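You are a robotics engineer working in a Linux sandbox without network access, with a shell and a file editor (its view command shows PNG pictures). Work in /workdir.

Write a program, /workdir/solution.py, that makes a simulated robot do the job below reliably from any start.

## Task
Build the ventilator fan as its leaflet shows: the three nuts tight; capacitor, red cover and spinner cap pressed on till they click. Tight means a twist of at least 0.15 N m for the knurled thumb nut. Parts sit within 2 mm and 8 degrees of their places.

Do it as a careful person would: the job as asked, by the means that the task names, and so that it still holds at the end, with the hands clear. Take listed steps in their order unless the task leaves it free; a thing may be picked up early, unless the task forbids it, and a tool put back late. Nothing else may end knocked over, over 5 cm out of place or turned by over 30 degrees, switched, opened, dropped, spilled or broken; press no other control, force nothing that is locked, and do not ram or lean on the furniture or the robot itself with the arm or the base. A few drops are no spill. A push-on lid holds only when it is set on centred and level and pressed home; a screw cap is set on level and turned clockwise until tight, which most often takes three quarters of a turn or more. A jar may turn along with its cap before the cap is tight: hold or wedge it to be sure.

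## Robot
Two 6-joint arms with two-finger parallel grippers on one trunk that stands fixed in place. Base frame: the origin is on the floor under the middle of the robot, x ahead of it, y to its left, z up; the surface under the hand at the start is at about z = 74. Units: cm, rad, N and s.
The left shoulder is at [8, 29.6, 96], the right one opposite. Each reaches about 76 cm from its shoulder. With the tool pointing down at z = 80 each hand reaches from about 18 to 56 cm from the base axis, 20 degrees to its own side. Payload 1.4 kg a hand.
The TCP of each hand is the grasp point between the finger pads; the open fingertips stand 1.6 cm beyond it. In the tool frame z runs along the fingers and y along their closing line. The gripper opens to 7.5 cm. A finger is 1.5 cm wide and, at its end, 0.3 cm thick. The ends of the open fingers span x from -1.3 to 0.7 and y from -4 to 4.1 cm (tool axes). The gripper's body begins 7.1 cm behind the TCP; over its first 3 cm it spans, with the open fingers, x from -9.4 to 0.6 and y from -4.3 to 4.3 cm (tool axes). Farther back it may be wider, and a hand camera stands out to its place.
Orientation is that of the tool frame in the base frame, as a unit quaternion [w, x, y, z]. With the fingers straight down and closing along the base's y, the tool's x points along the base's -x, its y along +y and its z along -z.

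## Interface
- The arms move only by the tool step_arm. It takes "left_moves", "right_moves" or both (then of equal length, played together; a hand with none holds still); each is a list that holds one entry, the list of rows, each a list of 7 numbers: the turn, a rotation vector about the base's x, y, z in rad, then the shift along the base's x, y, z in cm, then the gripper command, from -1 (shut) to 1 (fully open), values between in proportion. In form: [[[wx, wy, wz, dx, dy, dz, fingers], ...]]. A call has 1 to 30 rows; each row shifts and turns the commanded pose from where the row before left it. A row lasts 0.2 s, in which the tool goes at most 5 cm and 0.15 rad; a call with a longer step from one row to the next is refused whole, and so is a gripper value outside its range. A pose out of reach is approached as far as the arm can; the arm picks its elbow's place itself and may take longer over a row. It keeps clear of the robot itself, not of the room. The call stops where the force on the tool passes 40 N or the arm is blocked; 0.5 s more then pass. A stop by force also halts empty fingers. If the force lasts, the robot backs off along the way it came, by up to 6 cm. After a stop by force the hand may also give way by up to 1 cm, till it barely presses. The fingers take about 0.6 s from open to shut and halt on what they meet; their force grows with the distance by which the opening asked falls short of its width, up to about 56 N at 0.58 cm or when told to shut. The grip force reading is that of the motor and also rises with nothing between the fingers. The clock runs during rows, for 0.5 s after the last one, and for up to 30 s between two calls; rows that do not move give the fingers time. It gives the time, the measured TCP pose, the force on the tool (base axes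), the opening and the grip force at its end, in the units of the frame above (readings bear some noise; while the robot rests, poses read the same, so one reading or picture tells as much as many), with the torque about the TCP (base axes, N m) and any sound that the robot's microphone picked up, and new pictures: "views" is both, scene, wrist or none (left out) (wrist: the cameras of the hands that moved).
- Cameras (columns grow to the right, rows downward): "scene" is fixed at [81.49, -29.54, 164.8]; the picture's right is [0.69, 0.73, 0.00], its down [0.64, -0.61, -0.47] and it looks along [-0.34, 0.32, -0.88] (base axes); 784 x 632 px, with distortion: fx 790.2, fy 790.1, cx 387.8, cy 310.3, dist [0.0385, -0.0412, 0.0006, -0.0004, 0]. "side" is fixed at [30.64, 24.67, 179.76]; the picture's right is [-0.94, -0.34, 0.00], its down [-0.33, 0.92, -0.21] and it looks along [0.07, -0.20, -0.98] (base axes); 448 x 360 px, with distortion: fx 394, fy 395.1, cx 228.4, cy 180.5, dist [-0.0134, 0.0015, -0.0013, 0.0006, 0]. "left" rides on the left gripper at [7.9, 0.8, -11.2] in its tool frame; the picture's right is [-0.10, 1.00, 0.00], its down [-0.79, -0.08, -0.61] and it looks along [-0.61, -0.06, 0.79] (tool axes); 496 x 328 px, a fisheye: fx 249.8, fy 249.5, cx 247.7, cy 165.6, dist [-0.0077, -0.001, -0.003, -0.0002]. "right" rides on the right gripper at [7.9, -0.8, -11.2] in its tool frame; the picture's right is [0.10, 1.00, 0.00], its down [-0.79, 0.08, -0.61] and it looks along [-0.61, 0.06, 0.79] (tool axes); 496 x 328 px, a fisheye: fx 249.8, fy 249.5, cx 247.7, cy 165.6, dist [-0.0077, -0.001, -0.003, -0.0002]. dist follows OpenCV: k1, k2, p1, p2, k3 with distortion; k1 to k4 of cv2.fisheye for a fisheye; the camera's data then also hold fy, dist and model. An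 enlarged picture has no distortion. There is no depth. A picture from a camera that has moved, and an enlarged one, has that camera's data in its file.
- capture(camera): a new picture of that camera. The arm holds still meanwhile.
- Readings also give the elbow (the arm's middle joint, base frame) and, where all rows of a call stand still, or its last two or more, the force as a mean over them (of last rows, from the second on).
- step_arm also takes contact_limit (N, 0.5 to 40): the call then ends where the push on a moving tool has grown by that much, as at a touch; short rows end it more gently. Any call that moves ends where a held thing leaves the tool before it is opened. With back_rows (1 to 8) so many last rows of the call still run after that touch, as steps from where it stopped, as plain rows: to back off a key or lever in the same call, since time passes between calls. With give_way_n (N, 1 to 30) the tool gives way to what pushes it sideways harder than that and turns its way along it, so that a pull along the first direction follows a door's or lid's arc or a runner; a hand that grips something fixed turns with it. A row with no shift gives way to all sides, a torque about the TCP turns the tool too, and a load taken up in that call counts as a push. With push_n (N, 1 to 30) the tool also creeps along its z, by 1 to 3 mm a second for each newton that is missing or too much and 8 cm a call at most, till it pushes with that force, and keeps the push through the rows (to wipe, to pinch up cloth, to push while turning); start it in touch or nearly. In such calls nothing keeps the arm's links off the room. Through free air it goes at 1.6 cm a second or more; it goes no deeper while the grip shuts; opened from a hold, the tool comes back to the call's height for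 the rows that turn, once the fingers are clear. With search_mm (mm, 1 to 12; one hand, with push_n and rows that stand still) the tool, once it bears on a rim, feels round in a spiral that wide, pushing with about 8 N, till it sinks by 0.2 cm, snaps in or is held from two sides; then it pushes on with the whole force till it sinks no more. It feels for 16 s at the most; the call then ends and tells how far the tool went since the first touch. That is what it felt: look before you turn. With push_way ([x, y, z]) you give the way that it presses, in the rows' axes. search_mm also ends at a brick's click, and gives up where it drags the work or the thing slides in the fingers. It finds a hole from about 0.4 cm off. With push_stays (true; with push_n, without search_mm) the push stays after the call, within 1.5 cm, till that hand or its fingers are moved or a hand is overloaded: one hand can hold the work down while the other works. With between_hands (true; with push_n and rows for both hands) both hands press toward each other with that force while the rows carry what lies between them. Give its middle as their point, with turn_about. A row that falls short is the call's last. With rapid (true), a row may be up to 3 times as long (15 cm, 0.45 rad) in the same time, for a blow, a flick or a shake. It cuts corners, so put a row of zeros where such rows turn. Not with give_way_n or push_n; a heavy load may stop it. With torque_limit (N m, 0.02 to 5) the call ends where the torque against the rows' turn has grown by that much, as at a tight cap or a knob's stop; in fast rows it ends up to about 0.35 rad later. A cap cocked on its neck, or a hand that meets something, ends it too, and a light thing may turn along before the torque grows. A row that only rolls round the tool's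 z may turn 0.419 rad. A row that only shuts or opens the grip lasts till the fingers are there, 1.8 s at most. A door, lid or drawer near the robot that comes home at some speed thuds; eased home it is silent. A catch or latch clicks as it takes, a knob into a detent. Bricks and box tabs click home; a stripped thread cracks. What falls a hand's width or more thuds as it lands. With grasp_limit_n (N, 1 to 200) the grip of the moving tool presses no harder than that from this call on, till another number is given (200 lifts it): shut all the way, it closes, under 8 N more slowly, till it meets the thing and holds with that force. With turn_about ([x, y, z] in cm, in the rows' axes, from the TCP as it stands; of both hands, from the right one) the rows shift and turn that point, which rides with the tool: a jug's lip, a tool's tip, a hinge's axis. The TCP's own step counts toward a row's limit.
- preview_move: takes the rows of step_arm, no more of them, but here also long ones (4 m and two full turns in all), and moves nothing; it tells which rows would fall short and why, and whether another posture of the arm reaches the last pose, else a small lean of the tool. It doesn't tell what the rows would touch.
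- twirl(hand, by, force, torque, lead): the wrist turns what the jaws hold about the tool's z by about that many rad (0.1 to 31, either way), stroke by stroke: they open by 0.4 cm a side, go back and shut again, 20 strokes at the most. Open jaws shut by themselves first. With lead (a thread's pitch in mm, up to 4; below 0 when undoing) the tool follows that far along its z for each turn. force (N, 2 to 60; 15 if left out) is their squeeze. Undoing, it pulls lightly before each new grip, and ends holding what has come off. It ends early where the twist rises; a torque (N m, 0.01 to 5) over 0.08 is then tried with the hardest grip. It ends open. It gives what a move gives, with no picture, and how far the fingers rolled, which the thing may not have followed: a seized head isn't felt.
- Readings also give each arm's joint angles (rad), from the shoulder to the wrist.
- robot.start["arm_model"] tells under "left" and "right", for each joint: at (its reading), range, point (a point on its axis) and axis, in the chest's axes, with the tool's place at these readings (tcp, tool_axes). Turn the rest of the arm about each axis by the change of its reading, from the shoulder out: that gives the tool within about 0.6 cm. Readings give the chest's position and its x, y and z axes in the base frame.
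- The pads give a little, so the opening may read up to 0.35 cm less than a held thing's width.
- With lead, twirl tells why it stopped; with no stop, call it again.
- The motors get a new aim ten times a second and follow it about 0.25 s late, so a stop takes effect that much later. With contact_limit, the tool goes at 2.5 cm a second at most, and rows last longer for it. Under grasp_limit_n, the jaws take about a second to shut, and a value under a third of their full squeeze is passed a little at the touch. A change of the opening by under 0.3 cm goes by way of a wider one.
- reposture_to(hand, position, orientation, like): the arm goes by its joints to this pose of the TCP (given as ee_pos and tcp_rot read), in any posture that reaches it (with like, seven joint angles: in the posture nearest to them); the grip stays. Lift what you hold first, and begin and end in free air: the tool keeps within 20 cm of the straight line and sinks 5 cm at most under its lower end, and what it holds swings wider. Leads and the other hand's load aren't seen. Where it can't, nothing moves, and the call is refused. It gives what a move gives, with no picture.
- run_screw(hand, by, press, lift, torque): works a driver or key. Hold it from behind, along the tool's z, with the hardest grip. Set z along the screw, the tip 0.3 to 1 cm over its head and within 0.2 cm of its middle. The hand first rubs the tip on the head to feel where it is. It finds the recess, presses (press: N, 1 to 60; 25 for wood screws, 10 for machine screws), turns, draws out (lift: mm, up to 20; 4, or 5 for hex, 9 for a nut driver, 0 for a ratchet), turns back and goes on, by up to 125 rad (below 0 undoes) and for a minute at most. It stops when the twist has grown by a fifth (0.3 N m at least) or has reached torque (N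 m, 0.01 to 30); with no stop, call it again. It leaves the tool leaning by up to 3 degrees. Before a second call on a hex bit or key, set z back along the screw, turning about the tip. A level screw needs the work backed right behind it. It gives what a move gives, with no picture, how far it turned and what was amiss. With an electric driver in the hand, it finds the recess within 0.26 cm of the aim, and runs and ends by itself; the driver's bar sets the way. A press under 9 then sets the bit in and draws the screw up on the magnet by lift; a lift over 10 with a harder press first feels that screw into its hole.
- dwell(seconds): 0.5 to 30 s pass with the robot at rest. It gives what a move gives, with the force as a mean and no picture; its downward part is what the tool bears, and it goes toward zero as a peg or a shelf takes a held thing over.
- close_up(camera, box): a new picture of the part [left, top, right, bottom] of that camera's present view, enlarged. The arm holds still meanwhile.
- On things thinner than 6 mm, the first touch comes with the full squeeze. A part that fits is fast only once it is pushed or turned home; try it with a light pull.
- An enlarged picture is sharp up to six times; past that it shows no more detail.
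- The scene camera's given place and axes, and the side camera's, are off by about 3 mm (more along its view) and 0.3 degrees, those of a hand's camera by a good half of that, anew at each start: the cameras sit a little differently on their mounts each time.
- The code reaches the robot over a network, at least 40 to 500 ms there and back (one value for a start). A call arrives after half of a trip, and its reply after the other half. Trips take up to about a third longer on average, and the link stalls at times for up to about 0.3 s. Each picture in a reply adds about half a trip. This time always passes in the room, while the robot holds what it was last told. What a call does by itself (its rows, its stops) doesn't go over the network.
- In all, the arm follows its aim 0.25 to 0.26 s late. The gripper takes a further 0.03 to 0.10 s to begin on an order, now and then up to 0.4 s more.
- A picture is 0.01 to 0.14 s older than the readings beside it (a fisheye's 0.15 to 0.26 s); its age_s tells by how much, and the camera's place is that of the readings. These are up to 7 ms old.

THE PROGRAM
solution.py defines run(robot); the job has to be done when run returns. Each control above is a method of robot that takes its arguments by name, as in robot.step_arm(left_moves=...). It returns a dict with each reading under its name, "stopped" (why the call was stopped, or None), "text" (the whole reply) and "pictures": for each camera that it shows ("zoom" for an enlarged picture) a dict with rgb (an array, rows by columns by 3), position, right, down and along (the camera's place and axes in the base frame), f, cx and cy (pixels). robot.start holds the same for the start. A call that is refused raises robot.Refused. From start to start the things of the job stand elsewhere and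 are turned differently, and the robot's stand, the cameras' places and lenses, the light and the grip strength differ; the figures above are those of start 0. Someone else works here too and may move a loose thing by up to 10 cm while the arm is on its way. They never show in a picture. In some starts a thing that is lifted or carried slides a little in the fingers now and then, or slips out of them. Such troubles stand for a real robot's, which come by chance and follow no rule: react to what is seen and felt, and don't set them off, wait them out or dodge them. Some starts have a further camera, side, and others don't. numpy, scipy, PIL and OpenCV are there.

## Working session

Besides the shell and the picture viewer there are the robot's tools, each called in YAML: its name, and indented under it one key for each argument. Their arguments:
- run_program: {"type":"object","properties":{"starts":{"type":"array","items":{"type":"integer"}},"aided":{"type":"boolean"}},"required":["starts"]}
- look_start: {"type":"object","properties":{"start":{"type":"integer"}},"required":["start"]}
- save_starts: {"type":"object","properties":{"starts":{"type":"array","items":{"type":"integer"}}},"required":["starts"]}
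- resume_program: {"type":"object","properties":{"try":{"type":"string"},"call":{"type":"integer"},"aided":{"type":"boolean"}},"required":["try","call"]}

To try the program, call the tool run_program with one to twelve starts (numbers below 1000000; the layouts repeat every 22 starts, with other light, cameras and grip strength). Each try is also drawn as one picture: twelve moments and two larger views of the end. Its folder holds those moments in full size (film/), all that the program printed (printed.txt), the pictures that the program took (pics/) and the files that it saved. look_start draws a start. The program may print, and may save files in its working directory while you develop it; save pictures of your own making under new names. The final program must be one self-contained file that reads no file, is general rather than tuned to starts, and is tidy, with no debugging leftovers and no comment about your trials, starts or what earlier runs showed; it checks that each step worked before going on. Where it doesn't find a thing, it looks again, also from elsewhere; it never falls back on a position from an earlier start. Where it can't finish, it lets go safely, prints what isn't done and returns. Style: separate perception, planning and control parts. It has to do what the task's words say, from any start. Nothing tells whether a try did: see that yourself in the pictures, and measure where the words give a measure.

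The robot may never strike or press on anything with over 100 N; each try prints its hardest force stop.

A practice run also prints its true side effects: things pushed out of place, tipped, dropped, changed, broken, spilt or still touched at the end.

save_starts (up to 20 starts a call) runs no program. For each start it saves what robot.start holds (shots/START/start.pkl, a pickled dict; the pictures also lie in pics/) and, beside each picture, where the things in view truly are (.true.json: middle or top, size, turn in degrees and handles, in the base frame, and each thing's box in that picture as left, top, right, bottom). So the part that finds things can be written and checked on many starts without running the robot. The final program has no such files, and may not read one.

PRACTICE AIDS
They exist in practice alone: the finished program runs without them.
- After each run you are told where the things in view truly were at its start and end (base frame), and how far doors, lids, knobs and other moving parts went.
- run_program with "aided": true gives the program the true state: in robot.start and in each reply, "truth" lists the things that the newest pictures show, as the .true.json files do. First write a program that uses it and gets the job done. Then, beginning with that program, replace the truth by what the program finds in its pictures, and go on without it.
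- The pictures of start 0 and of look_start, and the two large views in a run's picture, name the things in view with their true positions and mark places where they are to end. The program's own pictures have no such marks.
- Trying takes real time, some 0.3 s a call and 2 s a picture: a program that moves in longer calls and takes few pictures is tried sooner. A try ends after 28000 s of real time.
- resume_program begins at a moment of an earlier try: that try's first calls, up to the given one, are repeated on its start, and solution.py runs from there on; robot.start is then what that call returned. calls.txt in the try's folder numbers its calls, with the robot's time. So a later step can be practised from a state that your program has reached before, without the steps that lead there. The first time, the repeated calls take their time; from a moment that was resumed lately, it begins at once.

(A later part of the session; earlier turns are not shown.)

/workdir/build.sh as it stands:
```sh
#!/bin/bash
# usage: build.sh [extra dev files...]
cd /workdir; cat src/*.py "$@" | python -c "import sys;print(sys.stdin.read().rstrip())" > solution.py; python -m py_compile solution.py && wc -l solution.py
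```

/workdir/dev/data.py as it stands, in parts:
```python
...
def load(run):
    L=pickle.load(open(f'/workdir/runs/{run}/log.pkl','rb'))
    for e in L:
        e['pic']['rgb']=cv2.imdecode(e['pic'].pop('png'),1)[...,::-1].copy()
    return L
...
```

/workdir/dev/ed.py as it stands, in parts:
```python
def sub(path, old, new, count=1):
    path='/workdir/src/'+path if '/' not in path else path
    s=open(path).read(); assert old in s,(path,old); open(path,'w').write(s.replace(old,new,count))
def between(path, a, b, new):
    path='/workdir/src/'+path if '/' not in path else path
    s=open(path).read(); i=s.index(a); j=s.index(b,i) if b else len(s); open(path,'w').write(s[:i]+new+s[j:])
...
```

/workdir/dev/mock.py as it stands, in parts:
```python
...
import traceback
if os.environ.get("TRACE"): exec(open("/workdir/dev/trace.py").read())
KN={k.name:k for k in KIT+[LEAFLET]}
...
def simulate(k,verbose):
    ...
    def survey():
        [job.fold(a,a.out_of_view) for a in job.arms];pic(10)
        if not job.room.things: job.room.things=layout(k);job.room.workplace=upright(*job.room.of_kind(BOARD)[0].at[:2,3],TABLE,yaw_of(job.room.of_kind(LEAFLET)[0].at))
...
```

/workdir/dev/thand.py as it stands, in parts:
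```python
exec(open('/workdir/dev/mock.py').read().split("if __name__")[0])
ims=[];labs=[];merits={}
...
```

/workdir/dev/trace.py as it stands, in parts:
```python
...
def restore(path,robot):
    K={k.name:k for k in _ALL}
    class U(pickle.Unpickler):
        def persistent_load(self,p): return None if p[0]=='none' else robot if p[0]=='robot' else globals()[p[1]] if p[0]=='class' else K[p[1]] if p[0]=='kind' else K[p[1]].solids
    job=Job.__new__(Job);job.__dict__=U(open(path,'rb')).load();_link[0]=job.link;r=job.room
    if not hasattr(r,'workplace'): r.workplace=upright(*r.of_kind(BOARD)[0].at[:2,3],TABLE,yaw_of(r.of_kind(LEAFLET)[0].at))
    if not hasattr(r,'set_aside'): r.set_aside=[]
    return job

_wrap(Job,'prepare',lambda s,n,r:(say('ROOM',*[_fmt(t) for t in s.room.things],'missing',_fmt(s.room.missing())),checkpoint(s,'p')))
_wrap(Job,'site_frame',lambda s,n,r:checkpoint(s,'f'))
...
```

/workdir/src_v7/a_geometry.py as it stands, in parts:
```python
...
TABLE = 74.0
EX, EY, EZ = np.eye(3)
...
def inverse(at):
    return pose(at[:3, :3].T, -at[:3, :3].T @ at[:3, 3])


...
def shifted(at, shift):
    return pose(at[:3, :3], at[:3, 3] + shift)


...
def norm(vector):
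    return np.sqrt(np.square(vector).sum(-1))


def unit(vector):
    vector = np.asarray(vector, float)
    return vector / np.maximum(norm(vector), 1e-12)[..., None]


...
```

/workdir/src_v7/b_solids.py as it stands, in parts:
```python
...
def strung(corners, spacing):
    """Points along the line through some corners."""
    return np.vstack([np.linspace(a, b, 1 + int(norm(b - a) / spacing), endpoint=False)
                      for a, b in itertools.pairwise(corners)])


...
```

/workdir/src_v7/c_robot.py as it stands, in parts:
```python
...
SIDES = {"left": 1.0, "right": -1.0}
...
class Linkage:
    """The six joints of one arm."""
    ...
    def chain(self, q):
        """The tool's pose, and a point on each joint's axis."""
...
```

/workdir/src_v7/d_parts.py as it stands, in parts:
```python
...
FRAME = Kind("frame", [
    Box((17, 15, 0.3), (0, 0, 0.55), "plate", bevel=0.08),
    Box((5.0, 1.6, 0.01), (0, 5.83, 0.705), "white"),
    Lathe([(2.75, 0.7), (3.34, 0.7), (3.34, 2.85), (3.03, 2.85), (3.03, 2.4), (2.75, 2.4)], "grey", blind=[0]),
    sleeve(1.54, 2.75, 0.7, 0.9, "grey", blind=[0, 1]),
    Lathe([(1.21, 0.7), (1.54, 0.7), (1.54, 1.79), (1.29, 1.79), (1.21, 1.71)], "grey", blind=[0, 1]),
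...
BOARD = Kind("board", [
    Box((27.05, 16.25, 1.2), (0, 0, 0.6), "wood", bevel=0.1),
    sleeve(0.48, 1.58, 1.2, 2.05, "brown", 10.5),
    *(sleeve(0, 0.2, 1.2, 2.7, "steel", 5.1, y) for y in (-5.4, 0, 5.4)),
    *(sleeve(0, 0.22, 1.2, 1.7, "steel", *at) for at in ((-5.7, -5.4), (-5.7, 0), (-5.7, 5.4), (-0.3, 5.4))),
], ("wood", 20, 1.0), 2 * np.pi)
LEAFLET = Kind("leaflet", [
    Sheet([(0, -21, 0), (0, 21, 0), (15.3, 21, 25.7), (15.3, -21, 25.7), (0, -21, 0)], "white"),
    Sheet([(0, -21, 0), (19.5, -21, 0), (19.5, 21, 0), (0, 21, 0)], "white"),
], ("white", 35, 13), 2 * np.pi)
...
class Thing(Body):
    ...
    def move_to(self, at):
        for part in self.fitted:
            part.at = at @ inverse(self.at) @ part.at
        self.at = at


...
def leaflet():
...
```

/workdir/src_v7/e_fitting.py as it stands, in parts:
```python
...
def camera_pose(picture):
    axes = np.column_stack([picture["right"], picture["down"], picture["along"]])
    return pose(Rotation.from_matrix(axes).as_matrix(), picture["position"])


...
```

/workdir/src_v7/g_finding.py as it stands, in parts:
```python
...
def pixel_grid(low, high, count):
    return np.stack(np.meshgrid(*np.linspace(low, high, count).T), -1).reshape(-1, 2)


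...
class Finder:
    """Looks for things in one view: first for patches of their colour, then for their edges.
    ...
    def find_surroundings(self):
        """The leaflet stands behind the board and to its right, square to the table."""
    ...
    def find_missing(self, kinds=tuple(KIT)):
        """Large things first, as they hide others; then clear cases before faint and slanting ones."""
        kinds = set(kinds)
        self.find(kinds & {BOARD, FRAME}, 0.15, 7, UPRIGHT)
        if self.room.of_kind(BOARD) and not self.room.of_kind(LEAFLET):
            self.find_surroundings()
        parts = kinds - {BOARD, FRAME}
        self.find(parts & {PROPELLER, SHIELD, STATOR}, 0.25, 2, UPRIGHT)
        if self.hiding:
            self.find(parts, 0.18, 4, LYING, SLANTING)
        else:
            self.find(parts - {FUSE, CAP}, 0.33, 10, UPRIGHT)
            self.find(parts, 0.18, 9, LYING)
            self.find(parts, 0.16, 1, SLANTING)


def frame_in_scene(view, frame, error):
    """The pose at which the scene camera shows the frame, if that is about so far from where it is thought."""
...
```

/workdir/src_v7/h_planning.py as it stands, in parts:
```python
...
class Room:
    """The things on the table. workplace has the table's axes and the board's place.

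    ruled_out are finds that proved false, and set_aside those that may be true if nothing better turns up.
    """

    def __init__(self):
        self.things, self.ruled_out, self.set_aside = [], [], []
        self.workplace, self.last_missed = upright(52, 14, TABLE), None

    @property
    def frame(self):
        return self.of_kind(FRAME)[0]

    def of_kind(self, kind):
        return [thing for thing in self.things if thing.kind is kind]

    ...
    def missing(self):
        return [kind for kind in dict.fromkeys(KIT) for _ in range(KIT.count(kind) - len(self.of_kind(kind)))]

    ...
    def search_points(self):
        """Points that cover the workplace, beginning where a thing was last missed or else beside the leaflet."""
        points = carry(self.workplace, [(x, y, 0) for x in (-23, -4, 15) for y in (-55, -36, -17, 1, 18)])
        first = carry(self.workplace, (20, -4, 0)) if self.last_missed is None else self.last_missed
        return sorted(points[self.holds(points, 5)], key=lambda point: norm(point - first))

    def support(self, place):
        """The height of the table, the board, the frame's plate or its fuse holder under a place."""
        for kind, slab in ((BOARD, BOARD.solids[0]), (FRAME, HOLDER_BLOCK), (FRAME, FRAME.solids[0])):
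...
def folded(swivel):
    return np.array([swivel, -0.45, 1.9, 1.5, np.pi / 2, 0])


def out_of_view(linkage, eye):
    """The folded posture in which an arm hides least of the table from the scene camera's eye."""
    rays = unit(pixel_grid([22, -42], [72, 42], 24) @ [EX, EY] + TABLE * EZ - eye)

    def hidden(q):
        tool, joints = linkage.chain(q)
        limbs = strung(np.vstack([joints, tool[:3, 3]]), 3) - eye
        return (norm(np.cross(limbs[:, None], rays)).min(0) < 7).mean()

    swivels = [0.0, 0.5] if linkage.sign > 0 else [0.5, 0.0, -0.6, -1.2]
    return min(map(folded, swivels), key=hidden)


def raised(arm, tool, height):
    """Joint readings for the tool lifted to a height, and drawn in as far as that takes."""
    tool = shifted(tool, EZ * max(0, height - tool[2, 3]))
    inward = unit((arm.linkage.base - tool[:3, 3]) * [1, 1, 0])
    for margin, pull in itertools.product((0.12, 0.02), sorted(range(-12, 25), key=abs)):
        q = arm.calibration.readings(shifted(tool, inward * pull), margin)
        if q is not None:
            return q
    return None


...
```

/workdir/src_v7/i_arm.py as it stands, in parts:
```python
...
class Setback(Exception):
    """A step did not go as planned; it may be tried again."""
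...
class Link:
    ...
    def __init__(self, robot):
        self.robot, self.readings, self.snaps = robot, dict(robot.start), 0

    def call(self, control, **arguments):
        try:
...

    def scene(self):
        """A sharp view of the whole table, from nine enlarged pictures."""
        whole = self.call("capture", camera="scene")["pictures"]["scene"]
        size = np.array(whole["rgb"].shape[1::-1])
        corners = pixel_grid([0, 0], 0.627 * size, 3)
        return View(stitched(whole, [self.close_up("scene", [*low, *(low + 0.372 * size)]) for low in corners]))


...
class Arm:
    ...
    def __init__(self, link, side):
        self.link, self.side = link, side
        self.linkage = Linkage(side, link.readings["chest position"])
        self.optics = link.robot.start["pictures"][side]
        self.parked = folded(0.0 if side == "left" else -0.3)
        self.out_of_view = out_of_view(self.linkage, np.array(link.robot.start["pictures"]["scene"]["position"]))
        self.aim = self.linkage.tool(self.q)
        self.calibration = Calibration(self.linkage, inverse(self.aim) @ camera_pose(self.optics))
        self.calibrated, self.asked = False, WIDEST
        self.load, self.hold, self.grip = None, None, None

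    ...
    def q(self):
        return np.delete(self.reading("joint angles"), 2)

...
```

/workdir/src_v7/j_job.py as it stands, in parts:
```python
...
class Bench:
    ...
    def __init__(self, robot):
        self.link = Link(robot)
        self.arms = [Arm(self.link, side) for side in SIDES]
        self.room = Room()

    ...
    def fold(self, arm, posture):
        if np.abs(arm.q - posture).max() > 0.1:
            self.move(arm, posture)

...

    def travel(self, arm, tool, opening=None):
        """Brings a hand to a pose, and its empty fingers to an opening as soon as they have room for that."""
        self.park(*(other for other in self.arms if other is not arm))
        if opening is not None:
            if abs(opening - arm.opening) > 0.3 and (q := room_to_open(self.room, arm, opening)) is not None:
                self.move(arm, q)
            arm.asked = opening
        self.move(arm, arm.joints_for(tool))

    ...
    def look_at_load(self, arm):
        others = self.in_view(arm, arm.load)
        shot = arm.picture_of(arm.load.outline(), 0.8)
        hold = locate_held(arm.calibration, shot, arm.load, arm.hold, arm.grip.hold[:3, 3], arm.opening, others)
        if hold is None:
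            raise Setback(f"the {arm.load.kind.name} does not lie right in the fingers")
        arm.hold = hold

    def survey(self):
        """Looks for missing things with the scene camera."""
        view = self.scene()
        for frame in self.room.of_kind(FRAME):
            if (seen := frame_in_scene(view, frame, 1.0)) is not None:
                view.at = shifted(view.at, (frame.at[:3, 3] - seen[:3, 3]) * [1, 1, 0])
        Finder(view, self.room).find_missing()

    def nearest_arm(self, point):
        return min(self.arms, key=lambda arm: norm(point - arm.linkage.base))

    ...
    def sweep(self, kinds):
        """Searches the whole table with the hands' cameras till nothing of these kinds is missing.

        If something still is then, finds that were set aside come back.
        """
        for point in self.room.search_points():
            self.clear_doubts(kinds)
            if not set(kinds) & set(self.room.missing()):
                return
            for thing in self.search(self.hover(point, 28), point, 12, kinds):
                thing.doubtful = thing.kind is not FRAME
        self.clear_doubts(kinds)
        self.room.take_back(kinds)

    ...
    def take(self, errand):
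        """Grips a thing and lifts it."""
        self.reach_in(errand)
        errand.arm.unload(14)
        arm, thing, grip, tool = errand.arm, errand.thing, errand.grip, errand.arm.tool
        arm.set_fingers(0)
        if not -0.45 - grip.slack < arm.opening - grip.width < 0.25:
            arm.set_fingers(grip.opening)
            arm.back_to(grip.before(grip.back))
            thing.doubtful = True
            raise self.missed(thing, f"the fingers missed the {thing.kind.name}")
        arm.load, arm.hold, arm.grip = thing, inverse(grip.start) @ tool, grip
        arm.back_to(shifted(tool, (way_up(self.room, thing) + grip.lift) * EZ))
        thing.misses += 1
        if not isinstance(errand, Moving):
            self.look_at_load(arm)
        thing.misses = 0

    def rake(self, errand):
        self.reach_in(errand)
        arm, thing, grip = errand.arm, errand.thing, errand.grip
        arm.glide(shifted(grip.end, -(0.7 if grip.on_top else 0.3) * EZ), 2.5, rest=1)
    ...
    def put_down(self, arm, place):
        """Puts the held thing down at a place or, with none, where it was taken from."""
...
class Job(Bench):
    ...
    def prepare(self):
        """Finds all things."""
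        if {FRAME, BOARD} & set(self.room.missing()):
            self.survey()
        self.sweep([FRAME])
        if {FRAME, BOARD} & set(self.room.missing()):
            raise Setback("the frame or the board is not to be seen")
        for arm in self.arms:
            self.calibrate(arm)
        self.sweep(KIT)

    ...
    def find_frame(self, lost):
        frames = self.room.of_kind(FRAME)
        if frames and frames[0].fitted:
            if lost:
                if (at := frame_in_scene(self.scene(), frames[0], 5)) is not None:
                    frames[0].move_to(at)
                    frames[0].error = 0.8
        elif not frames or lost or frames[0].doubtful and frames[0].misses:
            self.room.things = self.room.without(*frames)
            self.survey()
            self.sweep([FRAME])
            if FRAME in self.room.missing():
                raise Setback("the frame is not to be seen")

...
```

```bash
cd /workdir && cat > /tmp/e2.py <<'E'
exec(open('dev/ed.py').read())
between(H,'def out_of_view(','def raised(','''def focus_of(camera):
    """The point of the table at which a camera looks."""
    eye, axis = camera[:3, 3], camera[:3, 2]
    return eye + axis * (TABLE - eye[2]) / axis[2]


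def out_of_view(linkage, camera):
    """The folded posture in which an arm hides least of what a camera looks at, and one that shows the rest."""
    eye, shifts = camera[:3, 3], pixel_grid([-30, -30], [30, 30], 24) @ [EX, EY]
    rays, weights = unit(focus_of(camera) + shifts - eye), np.exp(-(norm(shifts) / 20) ** 2)

    def hidden(swivel):
        tool, joints = linkage.chain(folded(swivel))
        limbs = strung(np.vstack([joints, tool[:3, 3]]), 3) - eye
        return norm(np.cross(limbs[:, None], rays)).min(0) < 7

    swivels = [0.0, 0.5, 1.1] if linkage.sign > 0 else [0.5, 0.0, -0.6, -1.2, 1.1]
    first = min(swivels, key=lambda swivel: weights @ hidden(swivel))
    if weights @ hidden(first) < 0.03 * weights.sum():
        return folded(first), folded(first)
    return folded(first), folded(min(swivels, key=lambda swivel: weights @ (hidden(swivel) & hidden(first))))


''')
sub(H,'''    ruled_out are finds that proved false, and set_aside those that may be true if nothing better turns up.
    """

    def __init__(self):
        self.things, self.ruled_out, self.set_aside = [], [], []
''','''    focus is the point at which the scene camera looks. ruled_out are finds that proved false, and set_aside
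    those that may be true if nothing better turns up.
    """

    def __init__(self, focus):
        self.focus, self.things, self.ruled_out, self.set_aside = focus, [], [], []
''')
sub(H,'''        """Points that cover the workplace, beginning where a thing was last missed or else beside the leaflet."""
''','''        """Points that cover the workplace, beginning where a thing was last missed or else beside the leaflet.

        Till the board tells where the wall is, they stay in the middle of the scene.
        """
        if not self.of_kind(BOARD):
            return [self.focus + shift for shift in (0, 10 * EY, -10 * EY, -10 * EX)]
''')
sub(I,'''        self.out_of_view = out_of_view(self.linkage, np.array(link.robot.start["pictures"]["scene"]["position"]))
''','''        self.out_of_view = out_of_view(self.linkage, link.scene_camera)
''')
sub(I,'''        self.robot, self.readings, self.snaps = robot, dict(robot.start), 0
''','''        self.robot, self.readings, self.snaps = robot, dict(robot.start), 0
        self.scene_camera = camera_pose(robot.start["pictures"]["scene"])
''')
sub(J,'self.room = Room()','self.room = Room(focus_of(self.link.scene_camera))')
between(J,'    def scene(self):','    def travel(','''    def scenes(self):
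        """The scene camera's view with the arms out of its way and, if they hide some of it, a second one."""
        for turn in range(1 + any((first != second).any() for first, second in (arm.out_of_view for arm in self.arms))):
            for arm in sorted(self.arms, key=lambda arm: arm.tool[2, 3]):
                self.fold(arm, arm.out_of_view[turn])
            yield self.link.scene()

''')
between(J,'        view = self.scene()\n','    def nearest_arm(','''        for view in self.scenes():
            for frame in self.room.of_kind(FRAME):
                if (seen := frame_in_scene(view, frame, 1.0)) is not None:
                    view.at = shifted(view.at, (frame.at[:3, 3] - seen[:3, 3]) * [1, 1, 0])
            Finder(view, self.room).find_missing()
            if not self.room.missing():
                return

''')
sub(J,"thing.doubtful = thing.kind is not FRAME","thing.doubtful = thing.kind not in (BOARD, FRAME)")
between(J,'        if {FRAME, BOARD} & set(self.room.missing()):\n            self.survey()','        for arm in self.arms:\n            self.calibrate','''        if {FRAME, BOARD} & set(self.room.missing()):
            self.survey()
        for kind in (BOARD, FRAME):
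            self.sweep([kind])
            if kind in self.room.missing():
                raise Setback(f"the {kind.name} is not to be seen")
''')
sub(J,'''            if lost:
                if (at := frame_in_scene(self.scene(), frames[0], 5)) is not None:
                    frames[0].move_to(at)
                    frames[0].error = 0.8
''','''            for view in self.scenes() if lost else []:
                if (at := frame_in_scene(view, frames[0], 5)) is not None:
                    frames[0].move_to(at)
                    frames[0].error = 0.8
                    return
''')
sub(G,'''        if self.room.of_kind(BOARD) and not self.room.of_kind(LEAFLET):
            self.find_surroundings()
''','''        if not self.room.of_kind(BOARD):
            return
        if not self.room.of_kind(LEAFLET):
            self.find_surroundings()
''')
sub(J,'''        """Grips a thing and lifts it."""''','''        """Grips a thing and lifts it. If it slides off the place where it was gripped, it is put back."""''')
sub(J,'''        arm.load, arm.hold, arm.grip = thing, inverse(grip.start) @ tool, grip
''','''        arm.load, arm.hold, arm.grip, width = thing, inverse(grip.start) @ tool, grip, arm.opening
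''')
sub(J,'''            self.look_at_load(arm)
        thing.misses = 0
''','''            self.look_at_load(arm)
        if arm.opening < width - grip.slack - 0.3:
            self.put_down(arm, None)
            raise Setback(f"the {thing.kind.name} slid in the fingers")
        thing.misses = 0
''')
E
python /tmp/e2.py && grep -n "scene()\|Room(" src/*.py dev/*.py | grep -v "^dev/old" | cut -c1-160; cat dev/tfind.py; sed -n 80,96p src/f_calibration.py
```

```text
src/j_job.py:11:        self.room = Room(focus_of(self.link.scene_camera))
src/j_job.py:34:            yield self.link.scene()
dev/srch.py:25:    room=Room();kinds=[BYNAME[k] for k in c['kinds']];room.things=[Thing(BYNAME[k],at) for k,at in c['things']]
dev/tfind.py:10:        v=mos(k);room=Room();t0=time.process_time();Finder(v,room).find_missing();T=shot(k);line=[];off=(room.frame.middle-T[0]['centre'])*[1,1,
dev/thand.py:18:            room=Room();room.things=[o for o in T if o is not t];before=list(room.things);c=v.around(v.project(t.middle),7*v.scale(t.middle))
dev/thand2.py:11:            room=Room();room.things=[o for o in T if o is not t];c=v.around(v.project(t.middle),7*v.scale(t.middle));F=Finder(c,room,hide)
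dev/trot.py:10:    room=Room();T=shot(lay)
exec(open('/workdir/dev/lib.py').read())
_bp=Finder.best_pose
def bp(s,*a):
    t,m=_bp(s,*a)
    if t is not None: t.merit=m
    return t,m
Finder.best_pose=bp
if __name__=='__main__':
    for k in [int(a) for a in sys.argv[1:]]:
        v=mos(k);room=Room();t0=time.process_time();Finder(v,room).find_missing();T=shot(k);line=[];off=(room.frame.middle-T[0]['centre'])*[1,1,0]
        for th in room.things:
            if th.kind is LEAFLET: continue
            c=[t for t in T if KINDS.get(t['name'].split()[-1]) is th.kind];s='%s %.2f%s'%(th.kind.name.split()[-1][:5],th.merit,'?'*int(th.doubtful))+(' T%d'%np.degrees(th.tilt) if th.tilt>.1 else '');bad=0
            if c:
                t=min(c,key=lambda t:norm(np.array(t['centre'])-th.middle));d=th.middle-t['centre']-off;
                if norm(d)>1.5 or abs(d[2])>.45 or abs(t['tilt']-np.degrees(th.tilt))>12: s+=' BAD %s true %s T%d'%(d.round(1),t['centre'],t['tilt']);bad=1
            if bad or th.tilt>.1 or th.kind in (CAP,): line.append(s+('' if bad else str(th.middle.round(0)[:2])))
        print(k,'%.0fs'%(time.process_time()-t0),'missing',[m.name for m in room.missing()],' | '.join(line),flush=True)
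        pickle.dump([(t.kind.name,t.at) for t in room.things],open('/workdir/dev/found%d.pkl'%k,'wb'))
            gain = self.spread @ slopes.T @ np.linalg.inv(expected)
            state = self.state + gain @ (offset_between(here, fit.at) + slopes @ (state - self.state))
        kept = np.eye(len(state)) - gain @ slopes
        self.state, self.spread = state, kept @ self.spread @ kept.T + gain @ (noise + fit.spread) @ gain.T
        return nudged(self.last_seen, state[self.THING])


def resting_spread(thing):
    """How a thing at rest may lie off its pose."""
    error, spin = thing.error, 0.3 * thing.error if thing.kind.period else 1e-3
    if abs(wrap(thing.tilt, np.pi)) < 0.1:
        return spread_of([error, error, 0.06], [0.002, 0.002, spin / max(1, thing.kind.radius / 2)])
    pivot = thing.middle - thing.at[:3, 3]
    if abs(thing.tilt - np.pi / 2) < 0.1:
        return spread_of([error, error, 0.08], [0.02, 0.02, 0.15], pivot=pivot)
    return spread_of([error, error, 0.25], 0.2, pivot=pivot)
```

```bash
cd /workdir && sed -i 's/Room()/Room(np.array([50.,0,74]))/' dev/srch.py dev/tfind.py dev/thand.py dev/thand2.py dev/trot.py && python - <<'E'
p='/workdir/dev/trace.py';s=open(p).read()
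s=s.replace("    if not hasattr(r,'set_aside'): r.set_aside=[]\n","    if not hasattr(r,'set_aside'): r.set_aside=[]\n    for a in job.arms:\n        if not isinstance(a.out_of_view,tuple): a.out_of_view=(a.out_of_view,)*2\n")
open(p,'w').write(s)
p='/workdir/dev/mock.py';s=open(p).read()
s=s.replace("job.fold(a,a.out_of_view)","job.fold(a,a.out_of_view[0])");open(p,'w').write(s)
E
cat > /tmp/v1.py <<'E'
exec(open('/workdir/dev/lib.py').read())
seen=set()
for f in sorted(glob.glob('/workdir/runs/*/pics/000_scene.json'))+sorted(glob.glob('/workdir/shots/*/pics/000_scene.json')):
    j=json.load(open(f));cam=camera_pose(j);k=tuple(j['position'])
    if k in seen: continue
    seen.add(k)
    r=[[q[0] for q in out_of_view(Linkage(s,[0,0,96]),cam)] for s in SIDES]
    if r!=[[0,0],[.5,.5]]: print(f.split('/')[3],np.round(k),focus_of(cam)[:2].round(),r)
print(len(seen))
E
OPENBLAS_NUM_THREADS=1 python /tmp/v1.py
```

```text
003_start2 [ 20. -72. 146.] [55.  9.] [[0.0, 0.0], [-1.2, -1.2]]
011_start11 [ 43. -65. 159.] [43. -2.] [[0.0, 0.0], [-1.2, -1.2]]
011_start15 [  -1. -105.  163.] [43.  7.] [[0.0, 0.0], [1.1, 0.0]]
011_start18 [ 31. -59. 164.] [44. -0.] [[0.0, 0.0], [-1.2, -1.2]]
012_start115 [ 29. -56. 167.] [43. 10.] [[0.0, 0.0], [-1.2, -1.2]]
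012_start116 [ 16. -55. 164.] [41. -2.] [[0.0, 0.0], [-1.2, -1.2]]
012_start118 [ 27. -84. 140.] [52.  0.] [[0.0, 0.0], [-1.2, -1.2]]
012_start125 [ 24. -78. 149.] [50. -2.] [[0.0, 0.0], [-1.2, -1.2]]
012_start128 [ 30. -62. 161.] [45.  5.] [[0.0, 0.0], [-1.2, -1.2]]
013_start136 [ 13. -79. 137.] [43.  3.] [[0.0, 0.0], [1.1, 1.1]]
013_start137 [ 15. -61. 152.] [46. 14.] [[0.0, 0.0], [1.1, 1.1]]
013_start142 [ 39. -66. 145.] [44. 12.] [[0.0, 0.0], [-0.6, -0.6]]
013_start145 [  -2. -101.  157.] [50. 12.] [[0.0, 0.0], [1.1, 1.1]]
015_start156 [ 30. -68. 153.] [53.  8.] [[0.0, 0.0], [-0.6, -0.6]]
015_start164 [ 21. -17. 175.] [50. 13.] [[1.1, 1.1], [0.0, 0.0]]
015_start169 [ 18. -83. 140.] [51.  0.] [[0.0, 0.0], [-1.2, -1.2]]
015_start171 [ 26. -74. 141.] [49.  2.] [[0.0, 0.0], [-1.2, -1.2]]
015_start172 [ 16. -57. 161.] [44. -0.] [[0.0, 0.0], [-1.2, -1.2]]
015_start173 [-18. -94. 157.] [54. 12.] [[0.0, 0.0], [1.1, -0.6]]
016_start221 [ 15. -10. 179.] [49. -7.] [[0.0, 0.0], [-0.6, -0.6]]
016_start222 [  0. -43. 168.] [57. 22.] [[0.0, 0.0], [-1.2, -1.2]]
016_start223 [ 22. -56. 165.] [47.  2.] [[0.0, 0.0], [-1.2, -1.2]]
016_start230 [ 30.  -3. 182.] [46.  3.] [[0.0, 0.0], [0.0, 0.0]]
016_start233 [  2. -94. 169.] [48.  9.] [[0.0, 0.0], [1.1, 0.0]]
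018_start266 [ 21. -78. 137.] [55. 11.] [[0.0, 0.0], [-1.2, -1.2]]
018_start270 [ 13. -98. 172.] [45.  6.] [[0.0, 0.0], [1.1, 1.1]]
018_start282 [ 17. -54. 164.] [46.  4.] [[0.0, 0.0], [-1.2, -1.2]]
018_start285 [ 14. -92. 147.] [ 42. -22.] [[0.0, 0.0], [1.1, 1.1]]
020_start288 [ 22. -57. 168.] [48. 17.] [[0.0, 0.0], [-1.2, -1.2]]
020_start289 [ 12. -72. 137.] [56.  8.] [[0.0, 0.0], [1.1, 1.1]]
020_start297 [ 23. -80. 139.] [55.  5.] [[0.0, 0.0], [-1.2, -1.2]]
020_start301 [ 22. -78. 148.] [50. -1.] [[0.0, 0.0], [-1.2, -1.2]]
020_start307 [-17. -68. 151.] [ 41. -20.] [[0.0, 0.0], [0.5, -0.6]]
021_start322 [   5. -101.  157.] [59.  5.] [[0.0, 0.0], [1.1, 1.1]]
021_start323 [ 18. -67. 159.] [53. -3.] [[0.0, 0.0], [-1.2, -1.2]]
021_start325 [ 19. -98. 166.] [56.  4.] [[0.0, 0.0], [-1.2, -1.2]]
021_start327 [ 17. -77. 139.] [56.  3.] [[0.0, 0.0], [-1.2, -1.2]]
021_start329 [-38. -36. 145.] [ 59. -19.] [[0.0, 0.0], [0.5, -1.2]]
21 [  2.  -4. 151.] [ 64. -36.] [[0.0, 0.0], [-1.2, -1.2]]
8 [  3. -79. 138.] [44.  7.] [[0.0, 0.0], [1.1, 0.0]]
110
```

```bash
cd /workdir && sed -i 's/swivels = \[0.0, 0.5, 1.1\] if/swivels = [0.0, 0.5] if/' src/h_planning.py && cat > dev/brief.sh <<'E'
#!/bin/bash
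# brief.sh RUN from to
awk -v a=$2 -v b=$3 '$1>=a && $1<=b' runs/$1/trace.txt | grep -v "fit \|close_in\|lower\| h [0-9-]\|turn \|pass_gate\|misfit\|secure\|unload\|let_go\|held w\| fit$\|find_frame\|recover\|  z [0-9]\|press_in\|push \|reach_nut\|screw_on" | cut -c1-${4:-130}
E
chmod +x dev/brief.sh; for k in 311 319 322 323; do n=$(grep -m1 SETBACK runs/021_start$k/trace.txt | cut -d' ' -f1); echo "== $k"; dev/brief.sh 021_start$k $((n-25)) $((n+45)); done; grep -c "" /dev/null; grep "DONE" runs/021_start311/trace.txt | awk '{printf "%s:%s ", $4, $1}'
```

```text
== 311
355 556  set_in Fitting L tube[45.7 35.5 75.5] cost 0.7 tilt0 w1.2 o2.8
363 569     wiggle 6
372 581 DONE tube cpu 70
372 581  take Fitting L bearing[51.2  3.  74. ] cost 3.2 tilt0 w2.4 o4.0
374 590   SETBACK no good grip on the bearing
375 593  take Fitting L bearing[47.4  9.1 75.2] cost 3.7 tilt0 w2.4 o4.0
386 609  set_in Fitting L bearing[47.5  8.8 76.1] cost 3.9 tilt0 w2.4 o4.0
398 623 DONE bearing cpu 78
398 623  take Fitting R stator[ 29.2 -13.9  74. ] cost 1.2 tilt0 w6.0 o7.5
410 643  set_in Fitting R stator[ 29.  -13.9  75. ] cost 1.2 tilt0 w6.0 o7.5
== 319
225 341  set_in Fitting L tube[46.2 31.5 75.1] cost 0.6 tilt0 w1.2 o2.8
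242 363 DONE tube cpu 48
242 363  take Fitting L tube[53.5  6.6 74. ] cost 1.1 tilt0 w1.2 o2.8
250 380   SETBACK the fingers do not get to the tube
251 383  take Fitting L tube[53.5  6.5 74. ] cost 2.0 tilt0 w1.2 o2.8
262 395  set_in Fitting L tube[52.8  6.9 75.1] cost 2.0 tilt0 w1.2 o2.8
279 417 DONE tube cpu 50
279 417  take Errand L tube[66.  18.9 75.2] cost 1.0 tilt30 w1.2 o2.8
291 434  put_down L [45.5 34.  74. ]
== 322
735 1577   !! step_arm stopped in row 4 (left hand): the torque grew by the amount asked; the commanded pose is now the measured o
740 1584   !! step_arm stopped in row 4 (left hand): the torque grew by the amount asked; the commanded pose is now the measured o
743 1589 DONE nut cpu 129
743 1589  take Errand L nut[62.9 26.  74. ] cost 4.2 tilt14 w2.2 o2.8
747 1599   SETBACK no good grip on the nut
748 1605  reconsider nut[62.9 25.9 74. ]
748 1605   hover [62.92 25.88 74.69] 22 0.00
752 1611   search L [62.92 25.88 74.69] 4.76 [nut] -> [nut[63. 26. 74.]]
752 1611  rake Raking L nut[63. 26. 74.] cost 3.0 tilt29 w0.0 o1.1
761 1639  reconsider nut[58.3 26.  74. ]
761 1639   hover [58.25 26.05 74.72] 22 0.00
766 1643   search L [58.25 26.05 74.72] 4.76 [nut] -> [nut[58. 26. 74.]]
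766 1643  take Fitting L nut[58. 26. 74.] cost 0.7 tilt0 w2.2 o3.8
775 1661  set_in Fitting L nut[57.9 26.1 75.1] cost 0.7 tilt0 w2.2 o3.8
== 323
152 247 DONE capacitor cpu 41
152 247  take Moving L carrier[54.2 25.3 74.5] T89 cost 6.8 tilt30 w2.3 o3.9
162 288  put_down L [ 44.28 -16.04  74.69]
172 305  take Errand R carrier[ 44.6 -16.4  74.6] T89 cost 2.7 tilt54 w2.4 o4.0
175 314   SETBACK no good grip on the fuse carrier
176 317  take Moving R carrier[ 44.8 -16.4  74.5] T90 cost 2.1 tilt0 w2.3 o3.9
184 335  put_down R [ 37.17 -26.75  74.6 ]
192 345  take Errand R carrier[ 37.1 -26.9  74.6] T90 cost 2.4 tilt35 w2.4 o4.0
202 362  put_down R [ 45.5  -32.    73.94]
211 377  reconsider carrier[ 45.5 -32.2  74. ]
211 377   hover [ 45.47 -32.16  74.96] 22 0.00
215 381   search R [ 45.47 -32.16  74.96] 5.26 [fuse carrier] -> [carrier[ 45.4 -32.   73.9]]
215 381  take Fitting R carrier[ 45.4 -32.   73.9] cost 1.5 tilt0 w2.4 o4.0
0
capacitor:193 fuse:215 red:243 tube:272 tube:319 tube:372 bearing:398 stator:450 rotor:517 nylon:564 bearing:629 end:677 nut:792 nut:888 nut:1001 collar:1045 propeller:1089 spinner:1140 
```

```bash
cd /workdir && awk '$1>=410 && $1<=680' runs/021_start311/trace.txt | grep -v "fit \|misfit\|secure\|unload\|let_go" | cut -c1-110 | awk '{ $2=""; printf "%s | ", $0; if ($0 ~ /DONE/) print "" }' | sed 's/  */ /g; s/ F \[[^]]*\]//g' | cut -c1-1800
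```

```text
410 held w5.93 [-0.05 -0.14 -0.04 -0.01 0.02 0. ] | 410 set_in Fitting R stator[ 29. -13.9 75. ] cost 1.2 tilt0 w6.0 o7.5 | 411 pass_gate 1.23 1.15 | 417 close_in 4 [-0.01 -0. -0.02] 0.3 | 418 lower 1.15 -> True | 418 h 0.83 | 418 pass_gate 0.45 -0.00 | 419 close_in 1 [ 0.01 -0.05 -0.05] 0.3 | 420 wiggle 6 | 421 wiggle 9 | 422 lower -0.00 -> False | 422 h 0.70 | 432 close_in 6 [-0.01 0.1 0. ] 0.5 | 433 wiggle 6 | 434 wiggle 9 | 435 lower -0.00 -> False | 435 h 0.71 | 445 close_in 6 [ 0.02 -0.15 -0.01] 1.1 | 446 lower -0.00 -> True | 446 h -0.07 | 450 DONE stator cpu 80 | 
450 fit | 450 take Moving L rotor[62.3 26.3 75.6] T89 cost 2.0 tilt19 w3.3 o4.9 | 462 close_in 9 [-0.1 0.02 -0.11] 0.3 | 465 held w3.22 [-0.09 -0.04 -0.02 -0. -0. -0. ] | 465 put_down L [50.49 35.85 75.63] | 469 close_in 2 [-0.01 -0.07 0.13] 0.3 | 473 take Fitting L rotor[50.6 35.8 75.7] T89 cost 1.8 tilt54 w0.8 o2.4 | 482 close_in 6 [-0.06 -0.05 0.06] 0.2 | 485 held w0.74 [ 0.03 -0.14 -0.01 0.01 0.01 0. ] | 485 set_in Fitting L rotor[49.3 35.7 76.4] T87 cost 1.9 tilt54 w0.8 o2.4 | 486 pass_gate 2.85 2.77 | 492 close_in 4 [0.07 0.06 0. ] 0.2 | 493 lower 2.77 -> True | 493 h 2.55 | 493 pass_gate 2.07 1.57 | 494 close_in 1 [0.16 0.08 0.07] 0.3 | 495 wiggle 6 | 496 wiggle 9 | 497 lower 1.57 -> False | 497 h 2.27 | 506 close_in 5 [ 0.07 0. -0.03] 0.6 | 507 lower 1.57 -> True | 507 h 1.42 | 507 pass_gate 0.87 -0.00 | 508 close_in 1 [-0.05 0.01 0.13] 0.4 | 510 lower -0.00 -> True | 510 h 0.12 | 514 hover [32.5 -0.4 75.31] 20 0.70 L | 517 DONE rotor cpu 85 | 
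517 fit | 517 take Errand R spacer[ 61.4 -16.2 74. ] cost 1.2 tilt25 w1.5 o3.1 | 524 close_in 4 [ 0.02 -0.06 -0.1 ] 0.2 | 527 held w1.36 [-0.07 -0.12 -0.02 0. -0. 0. ] | 527 put_down R [ 44. -18.5 74. ] | 531 close_in 2 [-0.21 -0.07 -0.05] 0.3 | 536 take Fitting R spacer[ 44. -18.4 74. ] cost 1.4 tilt0 w1.5 o3.1 | 542 close_in 4 [0.05 0.03 0.01] 0.4 | 545 held w1.41 [-0.16 -0.18 -0.11 0. -0. -0. ] | 545 set_in Fitting R spacer[ 43.8 -18.5 75.1] cost 1.4 tilt0 w1.5 o3.1 | 546 pass_gate 6.53 3.50 | 554 close_in 5 [ 0.06 -0.03 0.1 ] 0.4 | 557 lower 3.50 -> True | 557 h 3.07 | 557 pass_gate 2.80 0.12 | 558 close_in 1 [-0.06 0.07 0.29] 0.4 | 560 lower 0.12 -> True | 560 h 0.12 | 564 DONE nylon spacer cpu 93 | 
564 fit | 564 take Errand R bearing[51.6 2.4 74. ] cost 1.9 tilt19 w2.4 o4.0 | 570 close_in 3 [ 0.12 0.18 -0.02] 0.4 | 574 held w2.26 [-0.13 -0.21 -0.03 -0. 0.01 -0. ] | 574 put_down R [ 42.5 -15.5 74. ] | 578 close_in 2 [0.18 0.2 0.11] 0.5 | 582 take Fitting R bearing[ 42.3 -15.7 74. ] cost 0.7 tilt0 w2.4 o4.0 | 587 close_in 3 [-0. 0.1 -0.01] 0.3 | 590 held w2.28 [-0.04 -0.16 -0.06 -0.01 0.02 0. ] | 590 set_in Fitting R bearing[ 42.1 -15.8 75.2] cost 0.7 tilt0 w2.4 o4.0 | 591 pass_gate 5.53 2.50 | 600 close_in 6 [-0.01 -0.09 -0.03] 0.3 | 601 wiggle 6 | 602 wiggle 9 | 603 lower 2.50 -> False | 603 h 5.45 | 608 close_in 1 [ 0.11 0.06 -0.09] 0.5 | 609 wiggle 6 | 610 wiggle 9 | 611 lower 2.50 -> False | 611 h 5.53 | 619 close_in 4 [ 0. -0. 0.06] 0.1 | 622 lower 2.50 -> True | 622 h 2.47 | 622 pass_gate 1.80 0.12 | 623 close_in 1 [-0.01 -0.04 0.19] 0.2 | 625 lower 0.12 -> True | 625 h -0.06 | 629 DONE bearing cpu 100 | 
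629 fit | 629 take Errand R shield[ 62. -30.1 74. ] cost 0.9 tilt25 w3.2 o4.8 | 637 close_in 6 [-0.03 -0.04 -0.05] 0.1 | 640 held w3.08 [-0.13 -0.02 0. -0. -0. 0. ] | 640 put_down R [ 45.5 -36.5 74. ] | 644 close_in 2 [0.01 0. 0.08] 0.1 | 648 take Fitting R shield[ 45.6 -36.5 74. ] cost 0.5 tilt0 w3.2 o4.8 | 655 close_in 5 [-0.06 -0.03 -0. ] 0.2 | 658 held w3.07 [-0.07 -0.06 -0.02 0. 0. -0. ] | 658 set_in Fitting R shield[ 45.1 -36.5 74.7] cost 0.5 tilt0 w3.2 o4.8 | 659 pass_gate 5.56 1.98 | 667 close_in 5 [ 0.01 -0.01 0.11] 0.2 | 670 lower 1.98 -> True | 670 h 1.62 | 670 pass_gate 1.28 0.00 | 671 close_in 1 [0.04 0.06 0.16] 0.2 | 673 lower 0.00 -> True | 673 h 0.05 | 677 DONE end shield cpu 104 | 
677 fit | 677 take Fitting L nut[55.5 29.3 74. ] cost 0.6 tilt0 w2.2 o3.8 | 
```

```bash
cd /workdir && export OPENBLAS_NUM_THREADS=1 && STEPS=2 python dev/mock.py 285 289 2>&1 | cut -c1-300; ./build.sh dev/trace.py
```

```text
285 t229 calls 92 pics 44 cpu 6  SITE:fraR[35.  0.] UP:capR25 capR UP:carL34 carL 
289 t263 calls 108 pics 49 cpu 7  UP:nutR SITE:fraR[33.  0.] MOVE:capL UP:capL55 capL carL 
3155 solution.py
```

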